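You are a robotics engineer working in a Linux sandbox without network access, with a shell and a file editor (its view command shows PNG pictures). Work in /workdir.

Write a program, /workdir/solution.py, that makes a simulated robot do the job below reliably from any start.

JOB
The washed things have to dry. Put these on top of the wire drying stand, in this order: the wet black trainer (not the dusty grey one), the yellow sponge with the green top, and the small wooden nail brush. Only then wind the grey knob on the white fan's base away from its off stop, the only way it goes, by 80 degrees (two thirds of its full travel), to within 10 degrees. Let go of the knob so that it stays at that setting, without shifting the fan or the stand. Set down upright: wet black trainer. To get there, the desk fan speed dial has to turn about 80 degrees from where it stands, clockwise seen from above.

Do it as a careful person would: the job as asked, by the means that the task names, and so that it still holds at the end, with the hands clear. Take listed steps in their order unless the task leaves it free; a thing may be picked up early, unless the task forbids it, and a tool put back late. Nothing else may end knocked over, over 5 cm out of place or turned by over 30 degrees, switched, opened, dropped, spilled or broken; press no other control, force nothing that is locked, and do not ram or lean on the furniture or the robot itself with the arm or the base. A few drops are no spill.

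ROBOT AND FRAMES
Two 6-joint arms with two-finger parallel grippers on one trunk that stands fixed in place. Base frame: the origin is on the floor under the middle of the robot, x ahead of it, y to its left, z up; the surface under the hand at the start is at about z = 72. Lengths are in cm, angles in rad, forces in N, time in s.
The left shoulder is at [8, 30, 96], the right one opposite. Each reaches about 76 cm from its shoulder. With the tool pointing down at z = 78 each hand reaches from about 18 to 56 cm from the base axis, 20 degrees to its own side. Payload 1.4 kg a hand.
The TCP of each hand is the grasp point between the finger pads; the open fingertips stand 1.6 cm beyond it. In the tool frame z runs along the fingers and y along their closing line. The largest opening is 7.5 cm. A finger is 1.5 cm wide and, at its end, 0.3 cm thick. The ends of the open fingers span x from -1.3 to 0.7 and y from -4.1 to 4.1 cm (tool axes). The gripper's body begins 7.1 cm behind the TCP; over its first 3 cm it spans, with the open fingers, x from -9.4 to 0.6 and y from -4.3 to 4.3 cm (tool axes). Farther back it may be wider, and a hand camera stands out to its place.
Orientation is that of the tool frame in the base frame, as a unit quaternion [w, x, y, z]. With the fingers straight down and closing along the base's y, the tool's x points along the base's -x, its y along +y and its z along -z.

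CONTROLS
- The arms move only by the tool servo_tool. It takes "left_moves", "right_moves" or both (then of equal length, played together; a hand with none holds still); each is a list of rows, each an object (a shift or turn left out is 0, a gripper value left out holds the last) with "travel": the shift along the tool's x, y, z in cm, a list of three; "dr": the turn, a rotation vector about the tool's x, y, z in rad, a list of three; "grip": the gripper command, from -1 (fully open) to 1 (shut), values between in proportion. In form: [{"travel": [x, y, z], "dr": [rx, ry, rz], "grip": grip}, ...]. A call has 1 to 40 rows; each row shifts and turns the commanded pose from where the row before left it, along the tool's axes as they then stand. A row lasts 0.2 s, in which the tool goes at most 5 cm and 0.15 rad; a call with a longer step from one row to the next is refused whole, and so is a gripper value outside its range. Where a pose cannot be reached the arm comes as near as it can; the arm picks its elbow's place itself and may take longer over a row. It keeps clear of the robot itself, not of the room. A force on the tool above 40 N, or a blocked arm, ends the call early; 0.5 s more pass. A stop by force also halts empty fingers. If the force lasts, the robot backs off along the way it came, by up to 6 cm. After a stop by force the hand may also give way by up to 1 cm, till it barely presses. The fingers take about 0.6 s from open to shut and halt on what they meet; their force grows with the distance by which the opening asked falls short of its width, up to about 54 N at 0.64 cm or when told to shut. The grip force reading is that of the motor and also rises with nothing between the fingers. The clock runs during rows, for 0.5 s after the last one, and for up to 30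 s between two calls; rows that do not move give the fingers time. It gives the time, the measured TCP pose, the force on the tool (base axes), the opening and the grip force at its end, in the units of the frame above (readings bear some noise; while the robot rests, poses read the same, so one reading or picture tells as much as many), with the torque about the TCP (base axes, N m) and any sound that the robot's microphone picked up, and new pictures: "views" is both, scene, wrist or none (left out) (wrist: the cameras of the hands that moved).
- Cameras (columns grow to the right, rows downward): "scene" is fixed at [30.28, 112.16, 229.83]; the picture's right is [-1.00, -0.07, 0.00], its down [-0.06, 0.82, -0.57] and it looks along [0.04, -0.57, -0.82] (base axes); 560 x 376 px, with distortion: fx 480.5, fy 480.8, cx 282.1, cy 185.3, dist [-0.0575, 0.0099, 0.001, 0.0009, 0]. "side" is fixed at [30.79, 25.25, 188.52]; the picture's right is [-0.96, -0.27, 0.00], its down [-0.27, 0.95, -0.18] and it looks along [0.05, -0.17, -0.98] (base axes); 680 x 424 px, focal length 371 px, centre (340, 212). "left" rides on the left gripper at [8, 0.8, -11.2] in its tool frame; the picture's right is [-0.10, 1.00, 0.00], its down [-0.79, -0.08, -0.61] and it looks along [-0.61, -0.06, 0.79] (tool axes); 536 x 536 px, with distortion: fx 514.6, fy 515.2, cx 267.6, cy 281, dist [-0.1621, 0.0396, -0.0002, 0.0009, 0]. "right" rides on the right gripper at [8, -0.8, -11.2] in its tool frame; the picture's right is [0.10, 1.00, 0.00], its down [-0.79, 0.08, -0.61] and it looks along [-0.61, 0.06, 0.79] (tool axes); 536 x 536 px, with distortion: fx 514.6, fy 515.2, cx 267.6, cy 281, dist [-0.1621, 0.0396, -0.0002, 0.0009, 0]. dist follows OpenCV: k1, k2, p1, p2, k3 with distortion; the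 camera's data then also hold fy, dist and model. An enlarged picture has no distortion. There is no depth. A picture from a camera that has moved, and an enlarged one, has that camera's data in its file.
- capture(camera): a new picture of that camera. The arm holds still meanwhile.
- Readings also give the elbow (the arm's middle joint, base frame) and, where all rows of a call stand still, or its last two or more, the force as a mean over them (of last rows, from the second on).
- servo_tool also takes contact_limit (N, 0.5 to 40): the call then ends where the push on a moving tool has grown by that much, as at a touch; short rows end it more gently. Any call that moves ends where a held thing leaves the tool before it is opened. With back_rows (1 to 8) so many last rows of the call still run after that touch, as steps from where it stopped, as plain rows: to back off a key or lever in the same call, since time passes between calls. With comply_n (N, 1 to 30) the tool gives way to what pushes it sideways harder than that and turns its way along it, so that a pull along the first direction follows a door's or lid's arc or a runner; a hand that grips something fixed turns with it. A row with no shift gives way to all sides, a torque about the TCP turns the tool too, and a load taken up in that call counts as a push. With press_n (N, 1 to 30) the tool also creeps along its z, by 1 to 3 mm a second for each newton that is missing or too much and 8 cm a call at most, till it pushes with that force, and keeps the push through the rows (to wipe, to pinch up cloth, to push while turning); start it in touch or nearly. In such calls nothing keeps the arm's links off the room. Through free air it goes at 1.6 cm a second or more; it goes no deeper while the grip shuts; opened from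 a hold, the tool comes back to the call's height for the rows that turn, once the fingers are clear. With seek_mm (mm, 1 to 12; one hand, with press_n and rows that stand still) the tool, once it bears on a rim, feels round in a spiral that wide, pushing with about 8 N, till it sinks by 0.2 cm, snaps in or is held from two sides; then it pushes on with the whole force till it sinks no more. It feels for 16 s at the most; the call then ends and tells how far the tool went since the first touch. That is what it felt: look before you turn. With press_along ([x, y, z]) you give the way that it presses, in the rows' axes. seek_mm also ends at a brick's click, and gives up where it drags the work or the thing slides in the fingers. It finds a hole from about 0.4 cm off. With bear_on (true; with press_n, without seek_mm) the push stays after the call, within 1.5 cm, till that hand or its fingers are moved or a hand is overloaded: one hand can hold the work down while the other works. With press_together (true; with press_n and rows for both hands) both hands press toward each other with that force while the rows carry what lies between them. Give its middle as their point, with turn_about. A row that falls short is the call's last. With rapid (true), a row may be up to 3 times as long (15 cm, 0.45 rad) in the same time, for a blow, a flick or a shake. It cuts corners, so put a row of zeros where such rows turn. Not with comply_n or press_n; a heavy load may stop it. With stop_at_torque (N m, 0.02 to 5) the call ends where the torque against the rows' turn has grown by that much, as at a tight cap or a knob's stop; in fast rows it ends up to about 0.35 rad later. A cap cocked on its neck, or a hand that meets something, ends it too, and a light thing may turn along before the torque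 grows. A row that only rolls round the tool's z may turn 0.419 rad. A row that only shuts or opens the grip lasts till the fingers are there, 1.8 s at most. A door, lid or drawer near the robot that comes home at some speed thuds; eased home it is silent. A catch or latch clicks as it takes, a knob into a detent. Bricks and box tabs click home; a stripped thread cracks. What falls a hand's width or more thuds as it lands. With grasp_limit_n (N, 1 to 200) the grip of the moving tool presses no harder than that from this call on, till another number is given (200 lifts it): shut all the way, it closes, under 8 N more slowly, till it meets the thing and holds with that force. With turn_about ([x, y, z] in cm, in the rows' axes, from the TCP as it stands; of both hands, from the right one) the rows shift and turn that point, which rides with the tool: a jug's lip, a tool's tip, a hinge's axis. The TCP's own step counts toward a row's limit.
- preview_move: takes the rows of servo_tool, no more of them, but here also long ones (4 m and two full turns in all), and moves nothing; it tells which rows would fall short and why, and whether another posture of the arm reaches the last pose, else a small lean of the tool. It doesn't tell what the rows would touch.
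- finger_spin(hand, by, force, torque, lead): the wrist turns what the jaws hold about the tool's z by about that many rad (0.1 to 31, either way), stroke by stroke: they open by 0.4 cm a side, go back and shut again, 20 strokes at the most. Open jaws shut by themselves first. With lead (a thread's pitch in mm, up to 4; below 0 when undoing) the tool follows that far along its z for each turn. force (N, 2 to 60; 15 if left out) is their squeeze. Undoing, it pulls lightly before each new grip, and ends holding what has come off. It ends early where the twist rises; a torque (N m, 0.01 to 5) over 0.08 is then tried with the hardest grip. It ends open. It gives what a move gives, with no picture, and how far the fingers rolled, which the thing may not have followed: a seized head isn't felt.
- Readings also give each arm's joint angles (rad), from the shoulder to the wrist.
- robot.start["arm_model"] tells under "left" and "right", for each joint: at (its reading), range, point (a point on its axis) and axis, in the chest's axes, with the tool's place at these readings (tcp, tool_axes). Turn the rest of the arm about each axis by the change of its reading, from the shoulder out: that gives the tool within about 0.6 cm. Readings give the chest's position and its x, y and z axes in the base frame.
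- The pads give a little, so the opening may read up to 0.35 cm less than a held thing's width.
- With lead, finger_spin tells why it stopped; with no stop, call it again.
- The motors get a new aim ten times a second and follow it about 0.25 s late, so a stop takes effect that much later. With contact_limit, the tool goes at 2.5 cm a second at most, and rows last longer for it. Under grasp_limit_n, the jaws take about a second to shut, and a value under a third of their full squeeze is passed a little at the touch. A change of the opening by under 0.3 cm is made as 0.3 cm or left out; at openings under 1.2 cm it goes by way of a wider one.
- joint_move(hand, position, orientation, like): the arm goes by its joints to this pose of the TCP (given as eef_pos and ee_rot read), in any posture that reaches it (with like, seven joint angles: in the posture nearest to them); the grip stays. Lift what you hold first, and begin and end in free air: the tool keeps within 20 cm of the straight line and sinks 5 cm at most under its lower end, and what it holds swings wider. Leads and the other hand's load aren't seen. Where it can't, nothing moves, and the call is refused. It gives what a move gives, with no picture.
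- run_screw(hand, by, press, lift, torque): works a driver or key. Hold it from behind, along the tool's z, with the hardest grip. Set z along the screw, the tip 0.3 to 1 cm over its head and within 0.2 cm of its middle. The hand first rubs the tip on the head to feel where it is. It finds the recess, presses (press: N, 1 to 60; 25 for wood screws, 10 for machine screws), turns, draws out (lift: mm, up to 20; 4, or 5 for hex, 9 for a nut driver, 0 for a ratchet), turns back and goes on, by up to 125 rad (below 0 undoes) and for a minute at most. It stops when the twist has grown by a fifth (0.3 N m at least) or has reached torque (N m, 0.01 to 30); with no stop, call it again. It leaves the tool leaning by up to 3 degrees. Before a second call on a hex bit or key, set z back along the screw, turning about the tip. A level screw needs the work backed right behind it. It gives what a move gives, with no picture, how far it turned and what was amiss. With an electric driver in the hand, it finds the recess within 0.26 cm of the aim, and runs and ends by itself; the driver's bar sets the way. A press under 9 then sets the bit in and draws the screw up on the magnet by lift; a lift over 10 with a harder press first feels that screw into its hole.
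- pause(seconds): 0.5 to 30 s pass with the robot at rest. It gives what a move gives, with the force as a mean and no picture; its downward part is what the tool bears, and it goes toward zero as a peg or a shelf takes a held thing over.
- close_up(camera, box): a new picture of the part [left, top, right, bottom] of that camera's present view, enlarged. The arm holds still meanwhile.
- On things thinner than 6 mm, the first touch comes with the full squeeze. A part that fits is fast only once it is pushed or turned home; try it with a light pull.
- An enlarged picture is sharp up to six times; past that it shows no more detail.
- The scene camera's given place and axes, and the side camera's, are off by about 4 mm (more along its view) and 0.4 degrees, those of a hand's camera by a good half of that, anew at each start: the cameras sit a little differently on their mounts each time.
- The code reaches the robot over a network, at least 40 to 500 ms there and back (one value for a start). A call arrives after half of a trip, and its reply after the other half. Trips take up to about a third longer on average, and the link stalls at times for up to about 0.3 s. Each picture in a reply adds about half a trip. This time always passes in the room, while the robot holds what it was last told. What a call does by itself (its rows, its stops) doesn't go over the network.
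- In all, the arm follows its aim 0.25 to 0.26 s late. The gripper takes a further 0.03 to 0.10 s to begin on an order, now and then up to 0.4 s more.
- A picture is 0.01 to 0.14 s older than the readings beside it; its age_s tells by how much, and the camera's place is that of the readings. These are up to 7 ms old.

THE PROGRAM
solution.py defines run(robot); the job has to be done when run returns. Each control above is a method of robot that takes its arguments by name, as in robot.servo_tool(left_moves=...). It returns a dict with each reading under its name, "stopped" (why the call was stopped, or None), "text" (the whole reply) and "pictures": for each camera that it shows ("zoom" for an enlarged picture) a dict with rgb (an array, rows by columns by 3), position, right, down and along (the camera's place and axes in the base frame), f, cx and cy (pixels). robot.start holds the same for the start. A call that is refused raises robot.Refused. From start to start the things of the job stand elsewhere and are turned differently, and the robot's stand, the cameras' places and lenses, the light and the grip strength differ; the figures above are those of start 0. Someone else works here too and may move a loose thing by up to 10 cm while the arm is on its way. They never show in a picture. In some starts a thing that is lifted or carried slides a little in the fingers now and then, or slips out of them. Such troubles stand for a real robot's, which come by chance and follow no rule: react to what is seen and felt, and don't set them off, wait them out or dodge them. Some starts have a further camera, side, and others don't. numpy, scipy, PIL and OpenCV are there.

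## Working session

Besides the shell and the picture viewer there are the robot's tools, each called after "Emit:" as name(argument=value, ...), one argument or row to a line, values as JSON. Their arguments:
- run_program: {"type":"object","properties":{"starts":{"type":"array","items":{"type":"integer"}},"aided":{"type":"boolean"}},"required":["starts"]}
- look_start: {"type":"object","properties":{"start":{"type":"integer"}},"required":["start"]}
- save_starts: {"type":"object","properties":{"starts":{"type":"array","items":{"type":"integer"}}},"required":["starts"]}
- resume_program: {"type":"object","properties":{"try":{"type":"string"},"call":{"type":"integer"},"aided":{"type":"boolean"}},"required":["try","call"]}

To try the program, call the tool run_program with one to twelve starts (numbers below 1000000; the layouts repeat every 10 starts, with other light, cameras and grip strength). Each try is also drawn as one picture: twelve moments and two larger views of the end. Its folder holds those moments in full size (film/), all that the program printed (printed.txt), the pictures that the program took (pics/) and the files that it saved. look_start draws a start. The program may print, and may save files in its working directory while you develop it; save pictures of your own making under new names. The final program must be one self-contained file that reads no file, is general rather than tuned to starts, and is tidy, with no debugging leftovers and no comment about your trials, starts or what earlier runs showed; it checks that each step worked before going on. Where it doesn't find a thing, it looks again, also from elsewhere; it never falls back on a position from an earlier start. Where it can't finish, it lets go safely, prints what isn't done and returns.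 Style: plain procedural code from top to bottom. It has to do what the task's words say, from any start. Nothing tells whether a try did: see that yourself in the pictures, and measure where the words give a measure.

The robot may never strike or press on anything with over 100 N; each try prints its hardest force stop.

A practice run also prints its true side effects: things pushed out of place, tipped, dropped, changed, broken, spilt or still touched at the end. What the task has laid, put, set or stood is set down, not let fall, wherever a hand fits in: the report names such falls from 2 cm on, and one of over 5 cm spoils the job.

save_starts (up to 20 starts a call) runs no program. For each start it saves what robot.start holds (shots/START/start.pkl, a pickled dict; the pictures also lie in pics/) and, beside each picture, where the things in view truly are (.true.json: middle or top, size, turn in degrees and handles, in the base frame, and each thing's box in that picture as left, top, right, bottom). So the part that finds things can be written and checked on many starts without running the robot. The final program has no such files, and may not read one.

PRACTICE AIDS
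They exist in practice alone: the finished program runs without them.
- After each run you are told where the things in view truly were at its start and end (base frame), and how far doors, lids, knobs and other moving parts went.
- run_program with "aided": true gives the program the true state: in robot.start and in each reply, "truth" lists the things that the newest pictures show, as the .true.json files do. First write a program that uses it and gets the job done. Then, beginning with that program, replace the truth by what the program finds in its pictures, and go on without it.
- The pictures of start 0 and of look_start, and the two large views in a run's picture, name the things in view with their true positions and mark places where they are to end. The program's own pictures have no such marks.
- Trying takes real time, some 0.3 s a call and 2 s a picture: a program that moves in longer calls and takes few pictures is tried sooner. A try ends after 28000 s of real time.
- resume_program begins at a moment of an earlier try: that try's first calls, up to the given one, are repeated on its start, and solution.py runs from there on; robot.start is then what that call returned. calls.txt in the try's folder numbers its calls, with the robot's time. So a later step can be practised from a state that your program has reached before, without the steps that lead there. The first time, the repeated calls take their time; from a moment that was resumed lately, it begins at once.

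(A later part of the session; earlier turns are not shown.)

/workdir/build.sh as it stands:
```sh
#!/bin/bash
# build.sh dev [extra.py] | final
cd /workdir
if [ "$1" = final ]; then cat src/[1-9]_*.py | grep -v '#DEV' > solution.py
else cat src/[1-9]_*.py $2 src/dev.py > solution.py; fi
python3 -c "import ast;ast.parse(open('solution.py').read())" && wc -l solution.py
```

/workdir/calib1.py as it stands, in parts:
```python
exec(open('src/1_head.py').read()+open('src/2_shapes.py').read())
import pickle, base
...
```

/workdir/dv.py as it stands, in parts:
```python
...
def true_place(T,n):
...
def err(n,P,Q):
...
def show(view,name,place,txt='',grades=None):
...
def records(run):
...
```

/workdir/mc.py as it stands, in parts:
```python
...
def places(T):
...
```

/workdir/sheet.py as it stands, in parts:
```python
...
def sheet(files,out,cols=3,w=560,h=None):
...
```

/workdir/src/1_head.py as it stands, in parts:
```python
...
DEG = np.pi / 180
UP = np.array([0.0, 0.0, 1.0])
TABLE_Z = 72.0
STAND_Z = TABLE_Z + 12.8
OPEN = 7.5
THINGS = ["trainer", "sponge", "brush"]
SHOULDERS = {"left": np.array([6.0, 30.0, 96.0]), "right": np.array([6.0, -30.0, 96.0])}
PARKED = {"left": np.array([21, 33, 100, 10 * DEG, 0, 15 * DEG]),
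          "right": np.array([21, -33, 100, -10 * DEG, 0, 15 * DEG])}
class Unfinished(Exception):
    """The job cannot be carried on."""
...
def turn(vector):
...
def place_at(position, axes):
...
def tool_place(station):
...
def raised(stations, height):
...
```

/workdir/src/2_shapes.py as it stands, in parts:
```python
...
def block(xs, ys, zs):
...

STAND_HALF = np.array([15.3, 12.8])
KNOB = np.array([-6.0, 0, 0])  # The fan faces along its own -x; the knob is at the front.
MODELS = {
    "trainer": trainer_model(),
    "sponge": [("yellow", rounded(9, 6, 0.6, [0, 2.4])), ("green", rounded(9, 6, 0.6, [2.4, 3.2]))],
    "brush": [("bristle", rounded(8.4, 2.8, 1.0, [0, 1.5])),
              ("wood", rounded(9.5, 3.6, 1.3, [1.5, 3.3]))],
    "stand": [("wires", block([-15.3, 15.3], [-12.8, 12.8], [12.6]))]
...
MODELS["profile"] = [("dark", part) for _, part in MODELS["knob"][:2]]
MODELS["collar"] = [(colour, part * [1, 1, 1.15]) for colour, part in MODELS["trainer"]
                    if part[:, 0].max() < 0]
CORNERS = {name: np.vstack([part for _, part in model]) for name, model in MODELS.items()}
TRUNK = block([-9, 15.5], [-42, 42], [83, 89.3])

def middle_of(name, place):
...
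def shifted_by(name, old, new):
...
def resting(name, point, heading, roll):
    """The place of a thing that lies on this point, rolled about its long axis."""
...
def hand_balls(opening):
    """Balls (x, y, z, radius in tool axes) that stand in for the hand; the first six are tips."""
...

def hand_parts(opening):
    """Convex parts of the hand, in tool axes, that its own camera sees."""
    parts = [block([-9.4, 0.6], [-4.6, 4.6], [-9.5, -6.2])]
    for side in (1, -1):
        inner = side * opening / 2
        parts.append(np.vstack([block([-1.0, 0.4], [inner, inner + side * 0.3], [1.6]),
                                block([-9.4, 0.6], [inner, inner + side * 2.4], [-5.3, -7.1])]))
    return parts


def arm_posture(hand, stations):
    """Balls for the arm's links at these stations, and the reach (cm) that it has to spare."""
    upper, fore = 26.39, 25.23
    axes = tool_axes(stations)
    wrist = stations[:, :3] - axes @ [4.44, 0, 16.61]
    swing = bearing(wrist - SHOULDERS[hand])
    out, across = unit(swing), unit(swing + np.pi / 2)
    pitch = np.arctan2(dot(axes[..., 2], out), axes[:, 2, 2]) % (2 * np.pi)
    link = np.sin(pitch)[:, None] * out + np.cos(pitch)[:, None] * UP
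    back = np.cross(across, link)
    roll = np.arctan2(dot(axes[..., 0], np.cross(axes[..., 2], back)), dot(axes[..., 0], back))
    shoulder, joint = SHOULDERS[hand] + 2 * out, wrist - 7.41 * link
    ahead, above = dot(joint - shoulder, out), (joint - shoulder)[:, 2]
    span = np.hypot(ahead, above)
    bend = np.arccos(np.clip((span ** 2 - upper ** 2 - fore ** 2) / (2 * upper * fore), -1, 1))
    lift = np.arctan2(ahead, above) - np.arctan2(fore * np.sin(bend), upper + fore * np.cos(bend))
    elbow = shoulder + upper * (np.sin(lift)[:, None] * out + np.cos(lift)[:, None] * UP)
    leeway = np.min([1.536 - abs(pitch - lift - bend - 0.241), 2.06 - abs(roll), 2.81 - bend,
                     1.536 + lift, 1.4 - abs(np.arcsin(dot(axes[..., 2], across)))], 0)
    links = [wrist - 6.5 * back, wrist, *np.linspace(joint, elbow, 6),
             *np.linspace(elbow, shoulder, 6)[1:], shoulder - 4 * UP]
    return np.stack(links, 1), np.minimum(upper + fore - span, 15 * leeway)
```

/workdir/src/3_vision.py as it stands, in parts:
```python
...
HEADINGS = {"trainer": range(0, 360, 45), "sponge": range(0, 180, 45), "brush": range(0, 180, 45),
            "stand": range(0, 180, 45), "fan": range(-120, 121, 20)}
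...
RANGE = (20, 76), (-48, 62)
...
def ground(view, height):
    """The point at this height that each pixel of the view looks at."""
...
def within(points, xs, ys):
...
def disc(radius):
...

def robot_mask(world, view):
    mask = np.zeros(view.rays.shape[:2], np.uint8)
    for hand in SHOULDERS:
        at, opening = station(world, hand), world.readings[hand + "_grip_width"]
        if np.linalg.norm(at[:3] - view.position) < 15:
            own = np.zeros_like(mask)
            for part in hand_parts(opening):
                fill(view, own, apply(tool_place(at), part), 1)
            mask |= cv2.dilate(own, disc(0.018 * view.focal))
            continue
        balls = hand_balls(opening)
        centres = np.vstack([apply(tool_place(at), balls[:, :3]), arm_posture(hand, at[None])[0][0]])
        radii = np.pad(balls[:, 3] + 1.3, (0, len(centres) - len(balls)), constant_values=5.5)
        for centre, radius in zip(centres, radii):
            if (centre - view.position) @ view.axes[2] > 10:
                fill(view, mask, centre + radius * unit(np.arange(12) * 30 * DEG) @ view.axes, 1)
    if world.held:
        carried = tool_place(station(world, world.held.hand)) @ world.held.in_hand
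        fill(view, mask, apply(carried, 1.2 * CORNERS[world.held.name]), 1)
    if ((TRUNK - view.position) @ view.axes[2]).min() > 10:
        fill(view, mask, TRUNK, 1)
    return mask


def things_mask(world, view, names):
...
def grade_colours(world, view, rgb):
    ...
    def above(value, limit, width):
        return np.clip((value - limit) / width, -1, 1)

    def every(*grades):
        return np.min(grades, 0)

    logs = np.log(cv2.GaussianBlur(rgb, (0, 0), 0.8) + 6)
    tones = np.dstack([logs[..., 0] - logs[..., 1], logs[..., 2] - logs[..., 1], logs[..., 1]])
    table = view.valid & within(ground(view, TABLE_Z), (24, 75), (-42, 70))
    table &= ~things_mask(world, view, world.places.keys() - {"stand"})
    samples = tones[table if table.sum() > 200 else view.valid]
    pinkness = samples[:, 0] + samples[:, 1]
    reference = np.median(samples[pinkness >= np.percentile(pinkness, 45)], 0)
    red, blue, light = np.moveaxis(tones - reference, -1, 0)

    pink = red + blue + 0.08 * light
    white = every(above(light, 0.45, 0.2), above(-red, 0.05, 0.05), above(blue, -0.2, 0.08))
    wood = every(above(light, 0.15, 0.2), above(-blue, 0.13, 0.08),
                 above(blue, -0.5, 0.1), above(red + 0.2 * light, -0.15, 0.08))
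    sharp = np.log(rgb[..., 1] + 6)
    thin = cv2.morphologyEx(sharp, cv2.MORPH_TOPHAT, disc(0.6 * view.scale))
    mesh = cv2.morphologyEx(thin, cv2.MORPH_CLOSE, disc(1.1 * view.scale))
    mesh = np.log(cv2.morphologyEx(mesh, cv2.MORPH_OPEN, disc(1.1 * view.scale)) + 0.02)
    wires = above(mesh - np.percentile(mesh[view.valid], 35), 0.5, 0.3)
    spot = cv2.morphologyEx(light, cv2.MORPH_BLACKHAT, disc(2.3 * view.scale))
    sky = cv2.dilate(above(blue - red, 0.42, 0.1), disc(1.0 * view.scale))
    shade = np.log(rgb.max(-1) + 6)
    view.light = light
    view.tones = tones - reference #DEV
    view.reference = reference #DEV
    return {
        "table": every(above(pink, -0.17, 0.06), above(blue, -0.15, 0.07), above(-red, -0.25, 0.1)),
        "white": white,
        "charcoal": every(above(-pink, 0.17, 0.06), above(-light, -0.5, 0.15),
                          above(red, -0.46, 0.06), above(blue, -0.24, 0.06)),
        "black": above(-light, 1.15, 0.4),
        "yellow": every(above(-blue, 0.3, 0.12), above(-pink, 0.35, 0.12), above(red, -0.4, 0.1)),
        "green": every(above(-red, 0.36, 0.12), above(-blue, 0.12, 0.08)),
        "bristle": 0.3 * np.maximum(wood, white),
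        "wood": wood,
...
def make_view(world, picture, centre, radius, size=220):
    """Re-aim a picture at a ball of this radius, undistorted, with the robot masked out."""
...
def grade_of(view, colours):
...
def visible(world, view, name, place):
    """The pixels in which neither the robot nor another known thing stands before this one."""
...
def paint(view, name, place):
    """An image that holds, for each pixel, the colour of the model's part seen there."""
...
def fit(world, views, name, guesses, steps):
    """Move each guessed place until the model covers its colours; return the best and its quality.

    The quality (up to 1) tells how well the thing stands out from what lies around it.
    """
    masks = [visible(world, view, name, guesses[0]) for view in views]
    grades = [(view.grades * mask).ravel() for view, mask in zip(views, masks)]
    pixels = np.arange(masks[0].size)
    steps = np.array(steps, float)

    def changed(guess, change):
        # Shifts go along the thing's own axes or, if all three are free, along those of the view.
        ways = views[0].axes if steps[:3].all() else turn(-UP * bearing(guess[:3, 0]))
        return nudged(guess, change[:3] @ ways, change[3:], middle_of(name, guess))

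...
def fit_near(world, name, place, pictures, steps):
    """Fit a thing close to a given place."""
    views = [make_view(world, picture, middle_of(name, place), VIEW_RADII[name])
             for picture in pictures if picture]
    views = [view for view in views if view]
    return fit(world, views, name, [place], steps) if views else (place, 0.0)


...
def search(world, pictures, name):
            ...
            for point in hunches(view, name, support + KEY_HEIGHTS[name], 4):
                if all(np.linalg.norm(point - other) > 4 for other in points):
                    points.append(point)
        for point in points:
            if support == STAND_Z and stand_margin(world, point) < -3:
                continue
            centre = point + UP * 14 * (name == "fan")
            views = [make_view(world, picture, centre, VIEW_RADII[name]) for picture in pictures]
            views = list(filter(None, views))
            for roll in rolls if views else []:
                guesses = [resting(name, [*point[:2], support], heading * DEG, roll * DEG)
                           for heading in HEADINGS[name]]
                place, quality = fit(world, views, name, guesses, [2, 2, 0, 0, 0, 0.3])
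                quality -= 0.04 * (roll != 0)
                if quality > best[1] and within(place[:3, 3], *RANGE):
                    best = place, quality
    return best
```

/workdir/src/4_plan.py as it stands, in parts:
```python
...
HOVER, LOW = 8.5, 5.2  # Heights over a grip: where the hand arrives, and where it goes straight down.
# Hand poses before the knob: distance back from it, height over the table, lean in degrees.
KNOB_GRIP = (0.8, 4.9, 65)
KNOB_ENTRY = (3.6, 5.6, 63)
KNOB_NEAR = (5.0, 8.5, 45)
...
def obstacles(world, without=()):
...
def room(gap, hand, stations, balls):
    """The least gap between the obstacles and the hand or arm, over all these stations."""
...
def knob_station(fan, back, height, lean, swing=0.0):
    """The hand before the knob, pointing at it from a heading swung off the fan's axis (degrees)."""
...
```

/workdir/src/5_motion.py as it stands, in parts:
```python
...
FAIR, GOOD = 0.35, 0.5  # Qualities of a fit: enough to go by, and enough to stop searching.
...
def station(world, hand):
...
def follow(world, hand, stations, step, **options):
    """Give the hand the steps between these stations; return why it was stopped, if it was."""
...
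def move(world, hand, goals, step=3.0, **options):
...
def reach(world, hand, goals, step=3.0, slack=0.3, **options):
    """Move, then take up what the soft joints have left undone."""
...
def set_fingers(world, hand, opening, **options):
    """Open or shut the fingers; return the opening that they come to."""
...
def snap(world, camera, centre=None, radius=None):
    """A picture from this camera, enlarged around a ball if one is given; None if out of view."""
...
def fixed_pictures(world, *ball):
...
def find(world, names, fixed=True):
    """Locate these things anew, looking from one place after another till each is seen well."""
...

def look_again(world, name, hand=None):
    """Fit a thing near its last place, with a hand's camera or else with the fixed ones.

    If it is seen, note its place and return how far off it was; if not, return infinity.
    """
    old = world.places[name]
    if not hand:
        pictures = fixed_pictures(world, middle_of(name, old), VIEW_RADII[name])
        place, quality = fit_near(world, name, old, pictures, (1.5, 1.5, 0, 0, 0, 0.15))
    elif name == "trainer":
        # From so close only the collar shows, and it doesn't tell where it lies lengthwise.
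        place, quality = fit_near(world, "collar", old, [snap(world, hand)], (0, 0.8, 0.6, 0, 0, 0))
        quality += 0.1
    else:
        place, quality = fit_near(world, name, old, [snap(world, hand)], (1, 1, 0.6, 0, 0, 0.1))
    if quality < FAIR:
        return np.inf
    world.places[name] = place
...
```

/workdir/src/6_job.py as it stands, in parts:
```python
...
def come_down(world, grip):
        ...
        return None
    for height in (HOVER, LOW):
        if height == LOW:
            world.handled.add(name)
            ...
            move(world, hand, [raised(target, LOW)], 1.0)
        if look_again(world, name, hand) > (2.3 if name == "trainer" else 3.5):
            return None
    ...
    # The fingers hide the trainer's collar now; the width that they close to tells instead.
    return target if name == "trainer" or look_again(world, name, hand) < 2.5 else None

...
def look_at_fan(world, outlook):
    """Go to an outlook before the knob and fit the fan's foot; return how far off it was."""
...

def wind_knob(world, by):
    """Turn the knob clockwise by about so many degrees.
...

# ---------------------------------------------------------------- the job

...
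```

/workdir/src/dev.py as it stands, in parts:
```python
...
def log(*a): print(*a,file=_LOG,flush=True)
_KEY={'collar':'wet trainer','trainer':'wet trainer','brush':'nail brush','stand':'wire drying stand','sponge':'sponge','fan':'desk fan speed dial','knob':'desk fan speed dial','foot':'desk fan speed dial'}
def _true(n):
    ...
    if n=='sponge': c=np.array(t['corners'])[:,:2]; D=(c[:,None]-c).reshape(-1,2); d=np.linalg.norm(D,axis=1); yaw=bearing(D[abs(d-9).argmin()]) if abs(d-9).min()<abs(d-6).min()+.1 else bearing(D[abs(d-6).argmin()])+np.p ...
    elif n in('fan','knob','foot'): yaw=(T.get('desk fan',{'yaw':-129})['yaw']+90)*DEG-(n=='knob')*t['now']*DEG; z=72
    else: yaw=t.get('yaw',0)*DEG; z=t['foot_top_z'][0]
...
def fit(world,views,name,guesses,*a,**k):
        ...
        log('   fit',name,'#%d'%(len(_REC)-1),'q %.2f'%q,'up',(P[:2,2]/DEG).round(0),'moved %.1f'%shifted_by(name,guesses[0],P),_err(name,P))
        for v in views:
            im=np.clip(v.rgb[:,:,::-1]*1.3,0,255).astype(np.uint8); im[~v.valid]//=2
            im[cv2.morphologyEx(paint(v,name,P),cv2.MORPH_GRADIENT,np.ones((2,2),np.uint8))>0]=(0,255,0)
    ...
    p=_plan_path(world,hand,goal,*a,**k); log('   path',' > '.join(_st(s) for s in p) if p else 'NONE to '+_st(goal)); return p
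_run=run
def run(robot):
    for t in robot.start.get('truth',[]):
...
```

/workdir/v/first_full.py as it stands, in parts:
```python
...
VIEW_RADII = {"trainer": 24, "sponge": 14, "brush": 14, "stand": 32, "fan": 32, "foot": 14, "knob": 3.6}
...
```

```bash
cd /workdir; export OMP_NUM_THREADS=1 OPENBLAS_NUM_THREADS=1; cp -r src src_v14; python - <<'E'
p='src/2_shapes.py'; s=open(p).read()
a=s.index('def hand_parts'); b=s.index('def arm_posture')
s=s[:a]+s[b:]
s=s.replace('''STAND_HALF = np.array''','''def finger_parts(opening):
    """The two fingers, in tool axes."""
    # From tip to root: the span along x, the thickness and z.
    ribs = [((-0.5, 0.7), 0.2, 1.35), ((-2.8, 0.75), 0.65, -1.5), ((-9.4, 0.6), 2.7, -5.3)]
    sections = [block(xs, [opening / 2, opening / 2 + thick], [z]) for xs, thick, z in ribs]
    return [np.vstack(sections[i:i + 2]) * [1, side, 1] for i in (0, 1) for side in (1, -1)]


STAND_HALF = np.array''')
s=s.replace('''MODELS["collar"] =''','''MODELS["fingers"] = [("dark", part) for part in finger_parts(KNOB_OPENING)]
MODELS["collar"] =''')
s=s.replace('''TRUNK = block(''','''PALM = block([-9.4, 0.6], [-6.4, 6.4], [-9.5, -5.3])
TRUNK = block(''')
open(p,'w').write(s)
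p='src/1_head.py'; s=open(p).read()
s=s.replace('OPEN = 7.5\n','OPEN, KNOB_OPENING = 7.5, 5.4\n')
open(p,'w').write(s)
p='src/3_vision.py'; s=open(p).read()
s=s.replace("for part in hand_parts(opening):","for part in [PALM, *finger_parts(opening)]:")
s=s.replace('''    pink = red + blue + 0.08 * light
''','''    pink = red + blue + 0.08 * light
    table = every(above(pink, -0.17, 0.06), above(blue, -0.15, 0.07), above(-red, -0.25, 0.1))
''')
s=s.replace('''        "table": every(above(pink, -0.17, 0.06), above(blue, -0.15, 0.07), above(-red, -0.25, 0.1)),''','''        "table": table,''')
s=s.replace('''    table = view.valid & within(ground(view, TABLE_Z), (24, 75), (-42, 70))
    table &= ~things_mask(world, view, world.places.keys() - {"stand"})
    samples = tones[table if table.sum() > 200 else view.valid]''','''    bare = view.valid & within(ground(view, TABLE_Z), (24, 75), (-42, 70))
    bare &= ~things_mask(world, view, world.places.keys() - {"stand"})
    samples = tones[bare if bare.sum() > 200 else view.valid]''')
s=s.replace('''    sharp = np.log(rgb[..., 1] + 6)
''','''    wood = np.minimum(wood, 0.25 + hull_of(view.valid & (table > 0.5)))  # The room has wood, too.
    sharp = np.log(rgb[..., 1] + 6)
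''')
s=s.replace('''def robot_mask(''','''def hull_of(mask):
    """The convex hull of a mask, less its specks."""
    hull = cv2.morphologyEx(np.uint8(mask), cv2.MORPH_OPEN, disc(4))
    return cv2.fillConvexPoly(hull, cv2.convexHull(cv2.findNonZero(hull)), 1) if hull.any() else hull


def robot_mask(''')
a=s.index("            for roll in rolls if views else []:"); b=s.index("    return best",a)
s=s[:a]+'''            guesses = [resting(name, [*point[:2], support], heading * DEG, roll * DEG)
                       for heading in HEADINGS[name] for roll in rolls]
            place, quality = fit(world, views, name, guesses, [2, 2, 0, 0, 0, 0.3])
            if quality > best[1] and within(place[:3, 3], *RANGE):
                best = place, quality
'''+s[b:]
s=s.replace('''            views = list(filter(None, views))
''','')
s=s.replace('''    masks = [visible(world, view, name, guesses[0]) for view in views]
''','''    views = list(filter(None, views))
    if not views:
        return guesses[0], 0.0
    masks = [visible(world, view, name, guesses[0]) for view in views]
''')
s=s.replace('''    views = [view for view in views if view]
    return fit(world, views, name, [place], steps) if views else (place, 0.0)''','''    return fit(world, views, name, [place], steps)''')
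open(p,'w').write(s)
p='src/dev.py'; s=open(p).read()
s=s.replace("        for v in views:\n","        for v in filter(None,views):\n")
s=s.replace("_KEY={","_KEY={'profile':'desk fan speed dial','fingers':'-',").replace("('fan','knob','foot')","('fan','knob','foot','profile')").replace("(n=='knob')","(n in('knob','profile'))")
open(p,'w').write(s)
E
cat > t13.py <<'E'
# re-fit the brush in recorded wrist pictures
exec(open('dv.py').read())
import re
ims=[]
for run in sorted(glob.glob('runs/01[34]_*')):
    run=run[5:]; R=records(run); out=[]
    for m in re.finditer(r'fit brush #(\d+) q (\S+) up \[ ?-?0\. +-?0\.\] moved (\S+) err \[(.*?)\]',open(f'runs/{run}/log.txt').read()):
        e=R[int(m[1])]
        if e['camera'] not in SHOULDERS: continue
        w=e['w']; old=e['places']['brush']; v=make_view(w,e['pic'],middle_of('brush',old),14)
        P,q=fit(w,[v],'brush',[old],(1,1,.6,0,0,.1)); E=err('brush',P,true_place(e['T'],'brush'))
        o=np.array(m[4].split(),float)
        if abs(E-o).max()>.5 or q<.55: print(run,m[1],'old q',m[2],o,'new q %.2f'%q,E.round(1)); ims.append(show(v,'brush',P,f'{run} {m[1]}',['wood','table']))
sheet(ims[:24],'v/a.png',4,400,200)
E
python t13.py
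```

```text
013_start13 22 old q 0.52 [-1.  -1.6  2.1 -5.9] new q 0.52 [-1.  -1.6  2.1 -5.9]
013_start13 24 old q 0.71 [-1.5 -1.8  0.1  1.1] new q 0.71 [-1.6 -1.8  0.1 -0.5]
013_start14 17 old q 0.62 [-0.4  1.5  0.2  2.8] new q 0.28 [-0.4  1.5  0.1  3.1]
013_start16 20 old q 0.78 [-0.1 -0.4 -0.1 -2.1] new q 0.79 [-0.1 -0.4 -0.2 -1.3]
013_start16 23 old q 0.58 [-0.3 -0.5  0.3 -5. ] new q 0.69 [-0.2 -1.  -0.6 -0.6]
013_start16 24 old q 0.52 [ -0.8   0.2   2.9 -19.8] new q 0.62 [-0.2 -0.7 -0.5 -0.4]
013_start16 25 old q 0.42 [ 0.3  0.6  3.  -4.6] new q 0.43 [-1.1 -0.7 -0.4 -5.1]
013_start9 20 old q 0.74 [ 0.4 -0.   0.1  1.3] new q 0.34 [ 0.6  0.2 -0.1  1.2]
014_start40 16 old q 0.81 [-0.4 -0.9 -0.3 -1.2] new q 0.82 [-0.4 -0.9 -0.3 -1.9]
014_start40 17 old q 0.57 [-0.   0.9  1.5 -7.3] new q 0.68 [-0.4 -0.7 -0.1 -2.9]
014_start40 22 old q 0.44 [-0.2  0.8  1.6 -8.3] new q 0.65 [-0.5 -0.8 -0.2 -2.2]
014_start40 26 old q 0.82 [-0.3 -0.9 -0.2 -1.5] new q 0.82 [-0.4 -1.  -0.2 -2.3]
014_start40 27 old q 0.54 [ 0.   1.1  1.6 -7.7] new q 0.68 [-0.4 -0.7 -0.1 -2. ]
014_start41 17 old q 0.54 [ 0.1 -1.7  0.7  0.9] new q 0.49 [ 0.3 -2.   0.4  1.1]
014_start42 16 old q 0.81 [-0.8  0.8  0.9  0.1] new q 0.81 [-0.9  0.7  0.9  0.6]
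014_start43 17 old q 0.60 [-1.1 -2.   0.7  4.1] new q 0.56 [-1.3 -2.1  0.4  2.9]
014_start44 17 old q 0.65 [-0.4  1.4  0.5  3. ] new q 0.28 [-0.2  1.6  0.4  3.5]
014_start45 20 old q 0.66 [ 0.4  0.9 -0.1 -0.8] new q 0.36 [ 0.6  1.3 -0.3  0.1]
014_start46 16 old q 0.67 [-0.3 -0.8 -0.5 -1.4] new q 0.70 [-0.3 -0.7 -0.5 -0.4]
014_start46 17 old q 0.54 [-0.5  0.7  1.5 -6.6] new q 0.66 [-0.4 -0.2  0.3 -2.5]
014_start46 30 old q 0.48 [ -1.6  -3.    5.9 -13.2] new q 0.52 [-1.4 -3.3  5.6 -9.5]
014_start46 31 old q 0.63 [-0.3 -0.7  5.8  0.9] new q 0.65 [-0.3 -0.7  5.5  2.4]
014_start46 44 old q 0.61 [-0.2 -0.4 -0.3 -1. ] new q 0.65 [-0.2 -0.6 -0.4 -0.4]
014_start46 45 old q 0.61 [-0.4  1.   2.1 -5.4] new q 0.67 [-0.4 -0.2  0.2 -1.8]
014_start49 20 old q 0.70 [ 0.2  0.5  0.2 -0.6] new q 0.43 [ 0.3  0.7  0.1 -0.2]
```

View /workdir/v/a.png

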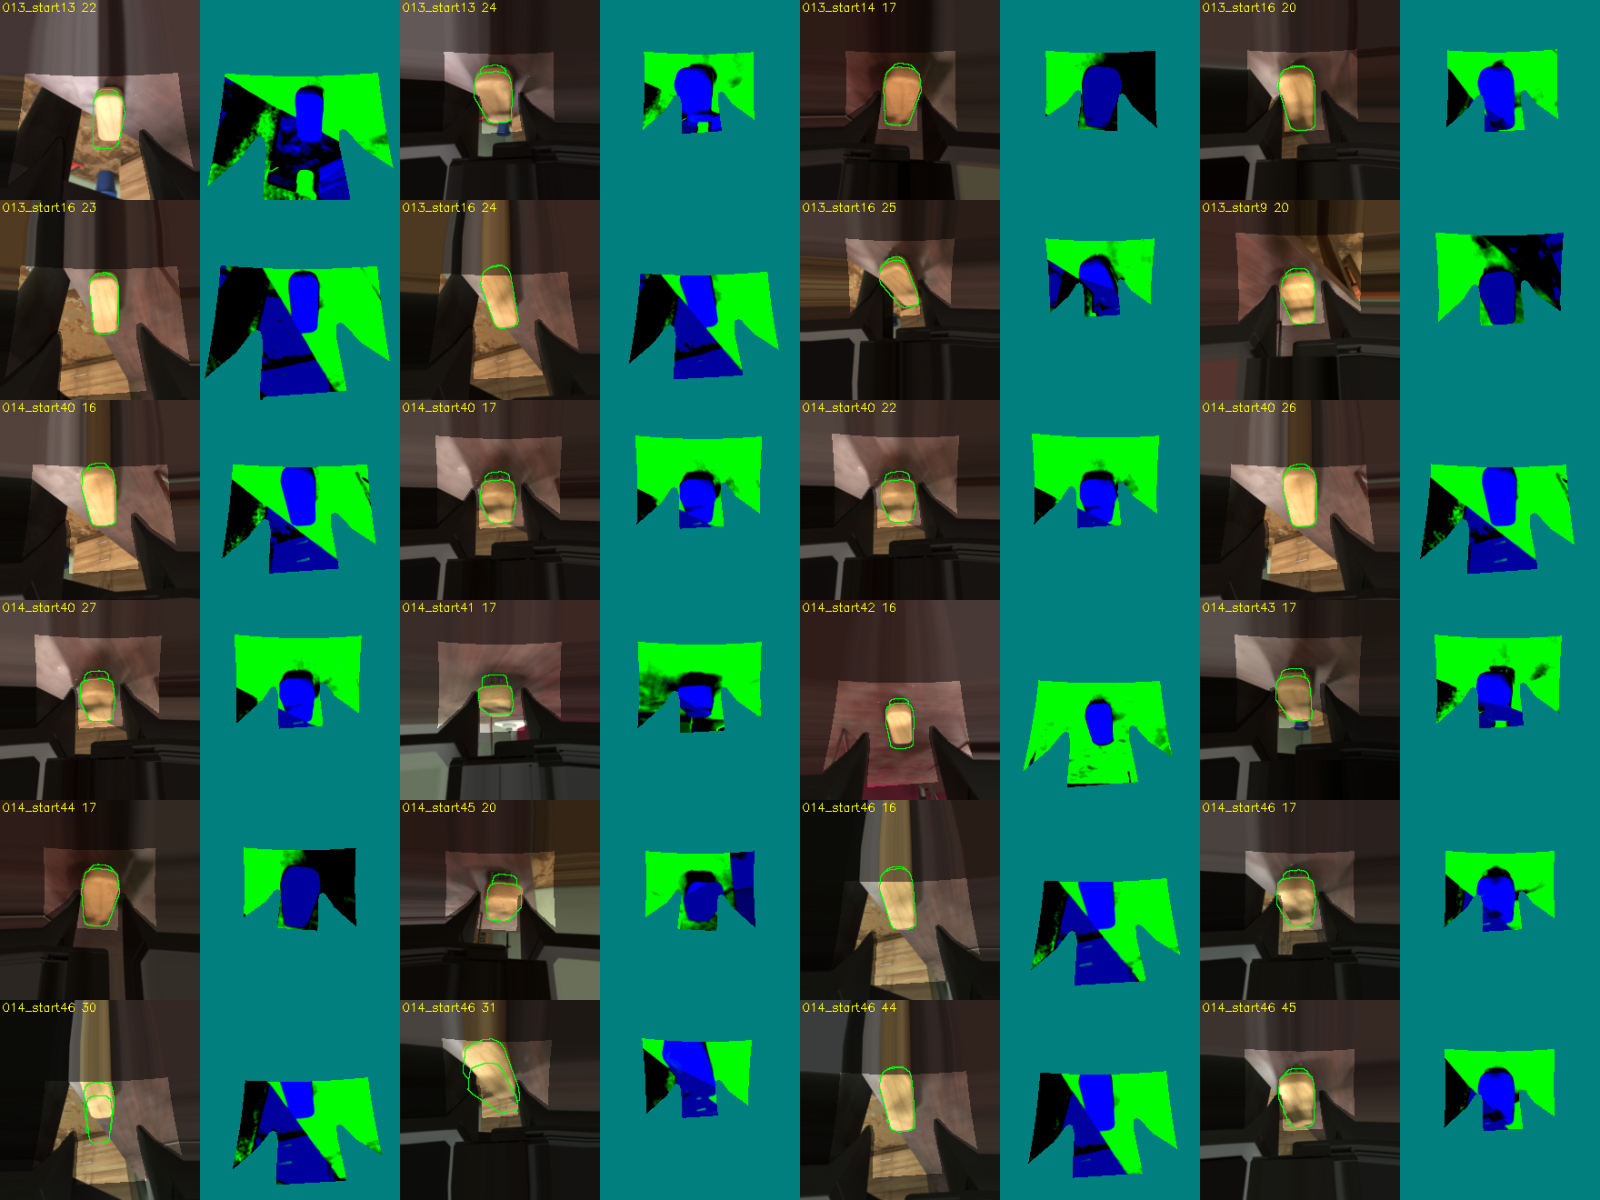

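```bash
cd /workdir; export OMP_NUM_THREADS=1 OPENBLAS_NUM_THREADS=1; python - <<'E'
p='src/5_motion.py'; s=open(p).read()
a=s.index('def look_again')
s=s[:a]+'''def look_again(world, name, hand=None, steps=(1.5, 1.5, 0, 0, 0, 0.15), least=FAIR):
    """Fit a thing near its last place, with a hand's camera or else with the fixed ones.

    If it is seen, note its place and return how far off it was; if not, return infinity.
    """
    old, model = world.places[name], name
    if hand and name == "trainer":
        # From so close only the collar shows, and it doesn't tell where it lies lengthwise.
        model, steps, least = "collar", (0, 0.8, 0.6, 0, 0, 0), least - 0.1
    ball = middle_of(name, old), VIEW_RADII[name]
    pictures = [snap(world, hand)] if hand else fixed_pictures(world, *ball)
    place, quality = fit_near(world, model, old, pictures, steps)
    if quality < least:
        return np.inf
    world.places[name] = place
    return shifted_by(name, old, place)


'''
open(p,'w').write(s)
p='src/6_job.py'; s=open(p).read()
s=s.replace('''    for height in (HOVER, LOW):
        if height == LOW:''','''    for height, steps in ((HOVER, (1, 1, 0.6, 0, 0, 0.1)), (LOW, (0.4, 0.7, 0, 0, 0, 0.05))):
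        if height == LOW:''')
s=s.replace("if look_again(world, name, hand) > (2.3 if name == \"trainer\" else 3.5):","if look_again(world, name, hand, steps) > (2.3 if name == \"trainer\" else 3.5):")
s=s.replace('''    return target if name == "trainer" or look_again(world, name, hand) < 2.5 else None''','''    if name != "trainer" and look_again(world, name, hand, (0.3, 0.3, 0, 0, 0, 0), 0.15) == np.inf:
        return None
    return target''')
a=s.index('def wind_knob'); b=s.index('# ---------------------------------------------------------------- the job')
s=s[:a]+'''def sight_knob(world, angle):
    """See the knob and the fingertips in one picture, which cancels the camera's own error.

    Return the fan's place as the hand has to take it, or None if the knob isn't there.
    """
    fan, tool = world.places["fan"], tool_place(station(world, "right"))
    guess = fan @ place_at(KNOB, turn(-UP * angle * DEG))
    centre = middle_of("knob", guess)
    view = make_view(world, snap(world, "right", centre, 5.5), centre, 4.4, 400)
    view.valid[:] = True
    knob, _ = fit(world, [view], "profile", [guess], (0.3, 0.3, 0.4, 0, 0, 0))
    fingers, _ = fit(world, [view], "fingers", [tool], (0.25, 0.25, 0.25, 0, 0, 0))
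    log('   sight',((knob - guess - fingers + tool)[:3, 3]@fan[:3,:3]).round(2),'dark %.2f'%grade_of(view, ["dark"])[paint(view, "profile", knob) > 0].mean()) #DEV
    if grade_of(view, ["dark"])[paint(view, "profile", knob) > 0].mean() < 0.2:
        return None
    return place_at((knob - guess - fingers + tool)[:3, 3], np.eye(3)) @ fan


def wind_knob(world, angle, goal):
    """Turn the knob from one angle to about another.

    The fan's cage hangs over the knob, so the hand comes in low and turns it in short strokes.
    """
    hand, gap = "right", obstacles(world, without=("fan",))

    def at(pose, swing):
        return knob_station(world.places["fan"], *pose, swing)

    def clearance(swing):
        stations = np.array([at(KNOB_GRIP, swing), at(KNOB_ENTRY, swing)])
        return min(2.0, room(gap, hand, stations, hand_balls(KNOB_OPENING))) - abs(swing) / 30

    middle = max((0, 4, -4), key=lambda swing: min(clearance(swing - 10), clearance(swing + 10)))
    entry = max((middle, middle + 8, middle - 8), key=clearance)
    strokes = int(np.ceil(abs(goal - angle) / 21))
    sweep = (goal - angle) / strokes + np.sign(goal - angle)  # The soft joints lose a little of it.
    set_fingers(world, hand, KNOB_OPENING)
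    fan = None if reach(world, hand, [at(KNOB_ENTRY, entry)], 1.2) else sight_knob(world, angle)
    if fan is not None:
        world.places["fan"] = fan
        stroke = [at(KNOB_GRIP, middle + share * sweep) for share in np.linspace(0.5, -0.5, 5)]
        stopped = reach(world, hand, [at(KNOB_ABOVE, entry), stroke[0]], 0.5)
        for left in reversed(range(strokes)):
            if stopped or not 2.5 < set_fingers(world, hand, 0, grasp_limit_n=7) < 3.7:
                break
            stopped = follow(world, hand, stroke, 0.7)
            set_fingers(world, hand, KNOB_OPENING)
            if left and not stopped:
                stopped = follow(world, hand, stroke[::-1], 1.0)
                if np.linalg.norm((station(world, hand) - stroke[0])[:3]) > 0.4:
                    stopped = move(world, hand, stroke[:1], 0.5)
        set_fingers(world, hand, KNOB_OPENING)
        move(world, hand, [at(KNOB_ABOVE, entry), at(KNOB_ENTRY, entry)], 0.8)
    move(world, hand, [at(KNOB_NEAR, 0)], 1.2)
    set_fingers(world, hand, OPEN)


def set_knob(world, by):
    set_fingers(world, "right", OPEN)
    angle = read_knob(world, 0)
    goal = angle + by
    for tolerance in (4, 4, 5, 6, 7, 7):
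        if not 1.5 < look_at_fan(world, KNOB_NEAR) < np.inf:
            wind_knob(world, angle, goal)
        angle = read_knob(world, goal)
        if abs(goal - angle) < tolerance:
            return
    raise Unfinished(f"the knob stands {abs(goal - angle):.0f} degrees off its setting")


'''+s[b:]
open(p,'w').write(s)
p='src/4_plan.py'; s=open(p).read()
s=s.replace('''KNOB_GRIP = (0.8, 4.9, 65)
KNOB_ENTRY = (3.6, 5.6, 63)''','''KNOB_GRIP = (0.45, 5.05, 65)
KNOB_ABOVE = (1.2, 5.6, 65)
KNOB_ENTRY = (3.6, 6.6, 64)''')
open(p,'w').write(s)
p='src/dev.py'; s=open(p).read()
s=s.replace("_run=run\n","""_read_knob=read_knob
def read_knob(world,*a):
    r=_read_knob(world,*a); log('   READ %.1f true %s'%(r,_T.get(_KEY['knob'],{}).get('now'))); return r
_run=run
""")
open(p,'w').write(s)
E
cat > x_knob.py <<'E'

def run(robot):
    world = SimpleNamespace(robot=robot, readings=robot.start, places={}, held=None, handled=set())
    for hand in PARKED:
        move(world, hand, [raised(station(world, hand), 7), PARKED[hand]])
    find(world,['fan','stand','sponge'])
    set_knob(world,80)
E
cat > kn.sh <<'E'
for d in runs/$1*; do echo -n "${d#runs/}: "; awk '/fit foot/{f=1} f' $d/log.txt | grep -E "truth desk|grip|STOP|READ|sight" | awk '/truth/{printf "%s ", $NF} /grip 1.00/{printf "C(%s) ", $13} /left the/{printf "LEFT "} /STOP/{printf "STOP "} /READ/{printf "|%s/%s| ", $2,$4} /sight/{$1=""; printf "%s ", $0}' | sed 's/  */ /g'; echo; done
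E
chmod +x kn.sh; ./build.sh dev x_knob.py
```

```text
1268 solution.py
```

Emit:
run_program(
  starts=[42,49,47,52,59,50,53,58],
  aided=true,
)

```text
start 42: the program ran to its end; ended at 113 s after 43 calls; force stops 0; side effects: none; picture: runs/019_start42/film.png
truly, at the start (base frame, cm): wet trainer middle [42.0, 41.7, 77.5], turned -95.0 degrees; wire drying stand top [60.4, 4.9, 84.8], turned -96.0 degrees; sponge middle [46.3, -22.0, 73.6]; nail brush middle [35.2, 1.8, 73.7], turned 12.0 degrees; desk fan speed dial middle [66.3, -28.2, 76.7], turned to 0.0 degrees (shut 0.0, open 120.0); desk fan vanes middle [68.5, -30.0, 98.5], turned to -0.6 degrees (shut 0.0, open 180.0); desk fan middle [71.7, -32.6, 91.9], turned -129.0 degrees; wire drying stand middle [60.4, 4.9, 78.4], turned -96.0 degrees
truly, at the end (base frame, cm): wet trainer middle [42.0, 41.7, 77.5], turned -95.0 degrees; wire drying stand top [60.4, 4.9, 84.8], turned -96.0 degrees; sponge middle [46.3, -22.0, 73.6]; nail brush middle [35.2, 1.8, 73.7], turned 12.0 degrees; desk fan speed dial middle [66.3, -28.1, 76.7], turned to 78.1 degrees (shut 0.0, open 120.0); desk fan middle [71.7, -32.6, 91.9], turned -129.0 degrees; desk fan vanes middle [68.5, -30.0, 98.5], turned to 101407.3 degrees (shut 0.0, open 180.0); wire drying stand middle [60.4, 4.9, 78.4], turned -96.0 degrees; desk fan cord middle [86.3, -42.7, 73.2]; desk fan plug middle [94.3, -41.0, 79.5], turned -90.0 degrees
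truly, parts that move: desk fan speed dial turns from 0 (shut) to 120 (open) degrees: 0 at the start, 0 to 78.1 on the way, 78.1 at the end; desk fan vanes turns from 0 (shut) to 180 (open) degrees: -0.6 at the start, -0.6 to 101407 on the way, 101407 at the end

start 49: the program ran to its end; ended at 110 s after 45 calls; force stops 0; side effects: none; picture: runs/019_start49/film.png
truly, at the start (base frame, cm): wet trainer middle [46.7, 40.6, 77.5], turned -136.0 degrees; wire drying stand top [51.6, 4.8, 84.8], turned 89.0 degrees; sponge middle [28.9, -14.9, 73.6]; nail brush middle [29.2, 14.9, 73.7], turned 52.0 degrees; desk fan speed dial middle [61.3, -28.2, 76.7], turned to 0.0 degrees (shut 0.0, open 120.0); desk fan vanes middle [63.5, -30.0, 98.5], turned to -0.6 degrees (shut 0.0, open 180.0); desk fan middle [66.7, -32.6, 91.9], turned -129.0 degrees; wire drying stand middle [51.6, 4.8, 78.4], turned 89.0 degrees
truly, at the end (base frame, cm): wet trainer middle [46.7, 40.6, 77.5], turned -136.0 degrees; wire drying stand top [51.6, 4.8, 84.8], turned 89.0 degrees; sponge middle [28.9, -14.9, 73.6]; nail brush middle [29.2, 14.9, 73.7], turned 52.0 degrees; desk fan speed dial middle [61.3, -28.2, 76.7], turned to 79.6 degrees (shut 0.0, open 120.0); desk fan middle [66.7, -32.6, 91.9], turned -129.0 degrees; desk fan vanes middle [63.5, -30.0, 98.5], turned to 80662.1 degrees (shut 0.0, open 180.0); wire drying stand middle [51.6, 4.8, 78.4], turned 89.0 degrees; desk fan cord middle [81.3, -42.7, 73.2]; desk fan plug middle [89.3, -41.0, 79.5], turned -90.0 degrees
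truly, parts that move: desk fan speed dial turns from 0 (shut) to 120 (open) degrees: 0 at the start, 0 to 79.6 on the way, 79.6 at the end; desk fan vanes turns from 0 (shut) to 180 (open) degrees: -0.6 at the start, -0.6 to 80662.1 on the way, 80662.1 at the end

start 47: the program ran to its end; ended at 129 s after 64 calls; force stops 0; side effects: none; picture: runs/019_start47/film.png
truly, at the start (base frame, cm): wet trainer middle [43.2, 36.4, 77.5], turned 170.0 degrees; wire drying stand top [58.0, 5.5, 84.8], turned 83.0 degrees; sponge middle [44.2, -23.5, 73.6]; nail brush middle [36.4, 16.0, 73.7], turned 152.0 degrees; desk fan speed dial middle [66.3, -28.2, 76.7], turned to 0.0 degrees (shut 0.0, open 120.0); desk fan vanes middle [68.5, -30.0, 98.5], turned to -0.6 degrees (shut 0.0, open 180.0); wire drying stand middle [58.0, 5.5, 78.4], turned 83.0 degrees; desk fan middle [71.7, -32.6, 91.9], turned -129.0 degrees
truly, at the end (base frame, cm): wet trainer middle [43.2, 36.4, 77.5], turned 170.0 degrees; wire drying stand top [58.0, 5.5, 84.8], turned 83.0 degrees; sponge middle [44.2, -23.5, 73.6]; nail brush middle [36.4, 16.0, 73.7], turned 152.0 degrees; desk fan speed dial middle [66.3, -28.1, 76.7], turned to 83.0 degrees (shut 0.0, open 120.0); desk fan middle [71.7, -32.6, 91.9], turned -129.0 degrees; desk fan vanes middle [68.5, -30.0, 98.5], turned to 153326.5 degrees (shut 0.0, open 180.0); wire drying stand middle [58.0, 5.5, 78.4], turned 83.0 degrees; desk fan cord middle [86.3, -42.7, 73.2]; desk fan plug middle [94.3, -41.0, 79.5], turned -90.0 degrees
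truly, parts that move: desk fan speed dial turns from 0 (shut) to 120 (open) degrees: 0 at the start, 0 to 83 on the way, 83 at the end; desk fan vanes turns from 0 (shut) to 180 (open) degrees: -0.6 at the start, -0.6 to 153326 on the way, 153326 at the end

start 52: the program ran to its end; ended at 103 s after 43 calls; force stops 0; side effects: none; picture: runs/019_start52/film.png
truly, at the start (base frame, cm): wet trainer middle [42.0, 41.7, 77.5], turned -95.0 degrees; wire drying stand top [60.4, 4.9, 84.8], turned -96.0 degrees; sponge middle [46.3, -22.0, 73.6]; nail brush middle [35.2, 1.8, 73.7], turned 12.0 degrees; desk fan speed dial middle [66.3, -28.2, 76.7], turned to 0.0 degrees (shut 0.0, open 120.0); desk fan vanes middle [68.5, -30.0, 98.5], turned to -0.6 degrees (shut 0.0, open 180.0); desk fan middle [71.7, -32.6, 91.9], turned -129.0 degrees; wire drying stand middle [60.4, 4.9, 78.4], turned -96.0 degrees
truly, at the end (base frame, cm): wet trainer middle [42.0, 41.7, 77.5], turned -95.0 degrees; wire drying stand top [60.4, 4.9, 84.8], turned -96.0 degrees; sponge middle [46.3, -22.0, 73.6]; nail brush middle [35.2, 1.8, 73.7], turned 12.0 degrees; desk fan speed dial middle [66.3, -28.1, 76.7], turned to 77.9 degrees (shut 0.0, open 120.0); desk fan middle [71.7, -32.6, 91.9], turned -129.0 degrees; desk fan vanes middle [68.5, -29.9, 98.5], turned to 72380.9 degrees (shut 0.0, open 180.0); wire drying stand middle [60.4, 4.9, 78.4], turned -96.0 degrees; desk fan cord middle [86.3, -42.7, 73.2]; desk fan plug middle [94.3, -41.0, 79.5], turned -90.0 degrees
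truly, parts that move: desk fan speed dial turns from 0 (shut) to 120 (open) degrees: 0 at the start, 0 to 78 on the way, 77.9 at the end; desk fan vanes turns from 0 (shut) to 180 (open) degrees: -0.6 at the start, -0.6 to 72380.9 on the way, 72380.9 at the end

start 59: the program ran to its end; ended at 91 s after 44 calls; force stops 0; side effects: none; picture: runs/019_start59/film.png
truly, at the start (base frame, cm): wet trainer middle [46.7, 40.6, 77.5], turned -136.0 degrees; wire drying stand top [51.6, 4.8, 84.8], turned 89.0 degrees; sponge middle [28.9, -14.9, 73.6]; nail brush middle [29.2, 14.9, 73.7], turned 52.0 degrees; desk fan speed dial middle [61.3, -28.2, 76.7], turned to 0.0 degrees (shut 0.0, open 120.0); desk fan vanes middle [63.5, -30.0, 98.5], turned to -0.6 degrees (shut 0.0, open 180.0); desk fan middle [66.7, -32.6, 91.9], turned -129.0 degrees; wire drying stand middle [51.6, 4.8, 78.4], turned 89.0 degrees
truly, at the end (base frame, cm): wet trainer middle [46.7, 40.6, 77.5], turned -136.0 degrees; wire drying stand top [51.6, 4.8, 84.8], turned 89.0 degrees; sponge middle [28.9, -14.9, 73.6]; nail brush middle [29.2, 14.9, 73.7], turned 52.0 degrees; desk fan speed dial middle [61.3, -28.2, 76.7], turned to 79.2 degrees (shut 0.0, open 120.0); desk fan middle [66.7, -32.6, 91.9], turned -129.0 degrees; desk fan vanes middle [63.5, -30.0, 98.5], turned to 61345.1 degrees (shut 0.0, open 180.0); wire drying stand middle [51.6, 4.8, 78.4], turned 89.0 degrees; desk fan cord middle [81.3, -42.7, 73.2]; desk fan plug middle [89.3, -41.0, 79.5], turned -90.0 degrees
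truly, parts that move: desk fan speed dial turns from 0 (shut) to 120 (open) degrees: 0 at the start, 0 to 79.2 on the way, 79.2 at the end; desk fan vanes turns from 0 (shut) to 180 (open) degrees: -0.6 at the start, -0.6 to 61345.1 on the way, 61345.1 at the end

start 50: the program ran to its end; ended at 98 s after 50 calls; force stops 0; side effects: none; picture: runs/019_start50/film.png
truly, at the start (base frame, cm): wet trainer middle [39.6, 39.9, 77.5], turned -78.0 degrees; wire drying stand top [57.4, 5.8, 84.8], turned -154.0 degrees; sponge middle [38.1, -32.7, 73.6]; nail brush middle [31.5, 12.0, 73.7], turned 63.0 degrees; desk fan speed dial middle [61.3, -28.2, 76.7], turned to 0.0 degrees (shut 0.0, open 120.0); desk fan vanes middle [63.5, -30.0, 98.5], turned to -0.6 degrees (shut 0.0, open 180.0); desk fan middle [66.7, -32.6, 91.9], turned -129.0 degrees; wire drying stand middle [57.4, 5.8, 78.4], turned -154.0 degrees
truly, at the end (base frame, cm): wet trainer middle [39.6, 39.9, 77.5], turned -78.0 degrees; wire drying stand top [57.4, 5.8, 84.8], turned -154.0 degrees; sponge middle [38.1, -32.7, 73.6]; nail brush middle [31.5, 12.0, 73.7], turned 63.0 degrees; desk fan speed dial middle [61.3, -28.3, 76.7], turned to 79.2 degrees (shut 0.0, open 120.0); desk fan middle [66.7, -32.7, 91.9], turned -129.0 degrees; desk fan vanes middle [63.5, -30.0, 98.5], turned to 62456.3 degrees (shut 0.0, open 180.0); wire drying stand middle [57.4, 5.8, 78.4], turned -154.0 degrees; desk fan cord middle [81.3, -42.7, 73.2]; desk fan plug middle [89.3, -41.0, 79.5], turned -90.0 degrees
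truly, parts that move: desk fan speed dial turns from 0 (shut) to 120 (open) degrees: 0 at the start, 0 to 79.2 on the way, 79.2 at the end; desk fan vanes turns from 0 (shut) to 180 (open) degrees: -0.6 at the start, -0.7 to 62456.3 on the way, 62456.3 at the end

start 53: the program ran to its end; ended at 98 s after 43 calls; force stops 0; side effects: none; picture: runs/019_start53/film.png
truly, at the start (base frame, cm): wet trainer middle [49.3, 30.1, 77.5], turned 180.0 degrees; wire drying stand top [58.8, 0.8, 84.8], turned -180.0 degrees; sponge middle [33.5, -22.6, 73.6]; nail brush middle [28.6, 0.5, 73.7], turned 42.0 degrees; desk fan speed dial middle [61.3, -28.2, 76.7], turned to 0.0 degrees (shut 0.0, open 120.0); desk fan vanes middle [63.5, -30.0, 98.5], turned to -0.6 degrees (shut 0.0, open 180.0); desk fan middle [66.7, -32.6, 91.9], turned -129.0 degrees; wire drying stand middle [58.8, 0.8, 78.4], turned -180.0 degrees
truly, at the end (base frame, cm): wet trainer middle [49.3, 30.1, 77.5], turned 180.0 degrees; wire drying stand top [58.8, 0.8, 84.8], turned -180.0 degrees; sponge middle [33.5, -22.6, 73.6]; nail brush middle [28.6, 0.5, 73.7], turned 42.0 degrees; desk fan speed dial middle [61.3, -28.2, 76.7], turned to 79.0 degrees (shut 0.0, open 120.0); desk fan middle [66.7, -32.6, 91.9], turned -129.0 degrees; desk fan vanes middle [63.5, -30.0, 98.5], turned to 69603.3 degrees (shut 0.0, open 180.0); wire drying stand middle [58.8, 0.8, 78.4], turned -180.0 degrees; desk fan cord middle [81.3, -42.7, 73.2]; desk fan plug middle [89.3, -41.0, 79.5], turned -90.0 degrees
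truly, parts that move: desk fan speed dial turns from 0 (shut) to 120 (open) degrees: 0 at the start, 0 to 79 on the way, 79 at the end; desk fan vanes turns from 0 (shut) to 180 (open) degrees: -0.6 at the start, -0.6 to 69603.3 on the way, 69603.3 at the end

start 58: the program ran to its end; ended at 102 s after 43 calls; force stops 0; side effects: none; picture: runs/019_start58/film.png
truly, at the start (base frame, cm): wet trainer middle [36.9, 36.9, 77.5], turned 47.0 degrees; wire drying stand top [49.9, 3.6, 84.8], turned 176.0 degrees; sponge middle [30.0, -29.0, 73.6]; nail brush middle [24.9, 5.3, 73.7], turned 91.0 degrees; desk fan speed dial middle [56.3, -28.2, 76.7], turned to 0.0 degrees (shut 0.0, open 120.0); wire drying stand middle [49.9, 3.6, 78.4], turned 176.0 degrees; desk fan vanes middle [58.5, -30.0, 98.5], turned to -0.6 degrees (shut 0.0, open 180.0); desk fan middle [61.7, -32.6, 91.9], turned -129.0 degrees
truly, at the end (base frame, cm): wet trainer middle [36.9, 36.9, 77.5], turned 47.0 degrees; wire drying stand top [49.9, 3.6, 84.8], turned 176.0 degrees; sponge middle [30.0, -29.0, 73.6]; nail brush middle [24.9, 5.3, 73.7], turned 91.0 degrees; desk fan speed dial middle [56.3, -28.2, 76.7], turned to 79.8 degrees (shut 0.0, open 120.0); desk fan middle [61.7, -32.6, 91.9], turned -129.0 degrees; desk fan vanes middle [58.5, -30.0, 98.5], turned to 97018.6 degrees (shut 0.0, open 180.0); wire drying stand middle [49.9, 3.6, 78.4], turned 176.0 degrees; desk fan cord middle [76.3, -42.7, 73.2]; desk fan plug middle [84.3, -41.0, 79.5], turned -90.0 degrees
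truly, parts that move: desk fan speed dial turns from 0 (shut) to 120 (open) degrees: 0 at the start, 0 to 79.8 on the way, 79.8 at the end; desk fan vanes turns from 0 (shut) to 180 (open) degrees: -0.6 at the start, -0.6 to 97018.6 on the way, 97018.6 at the end
```

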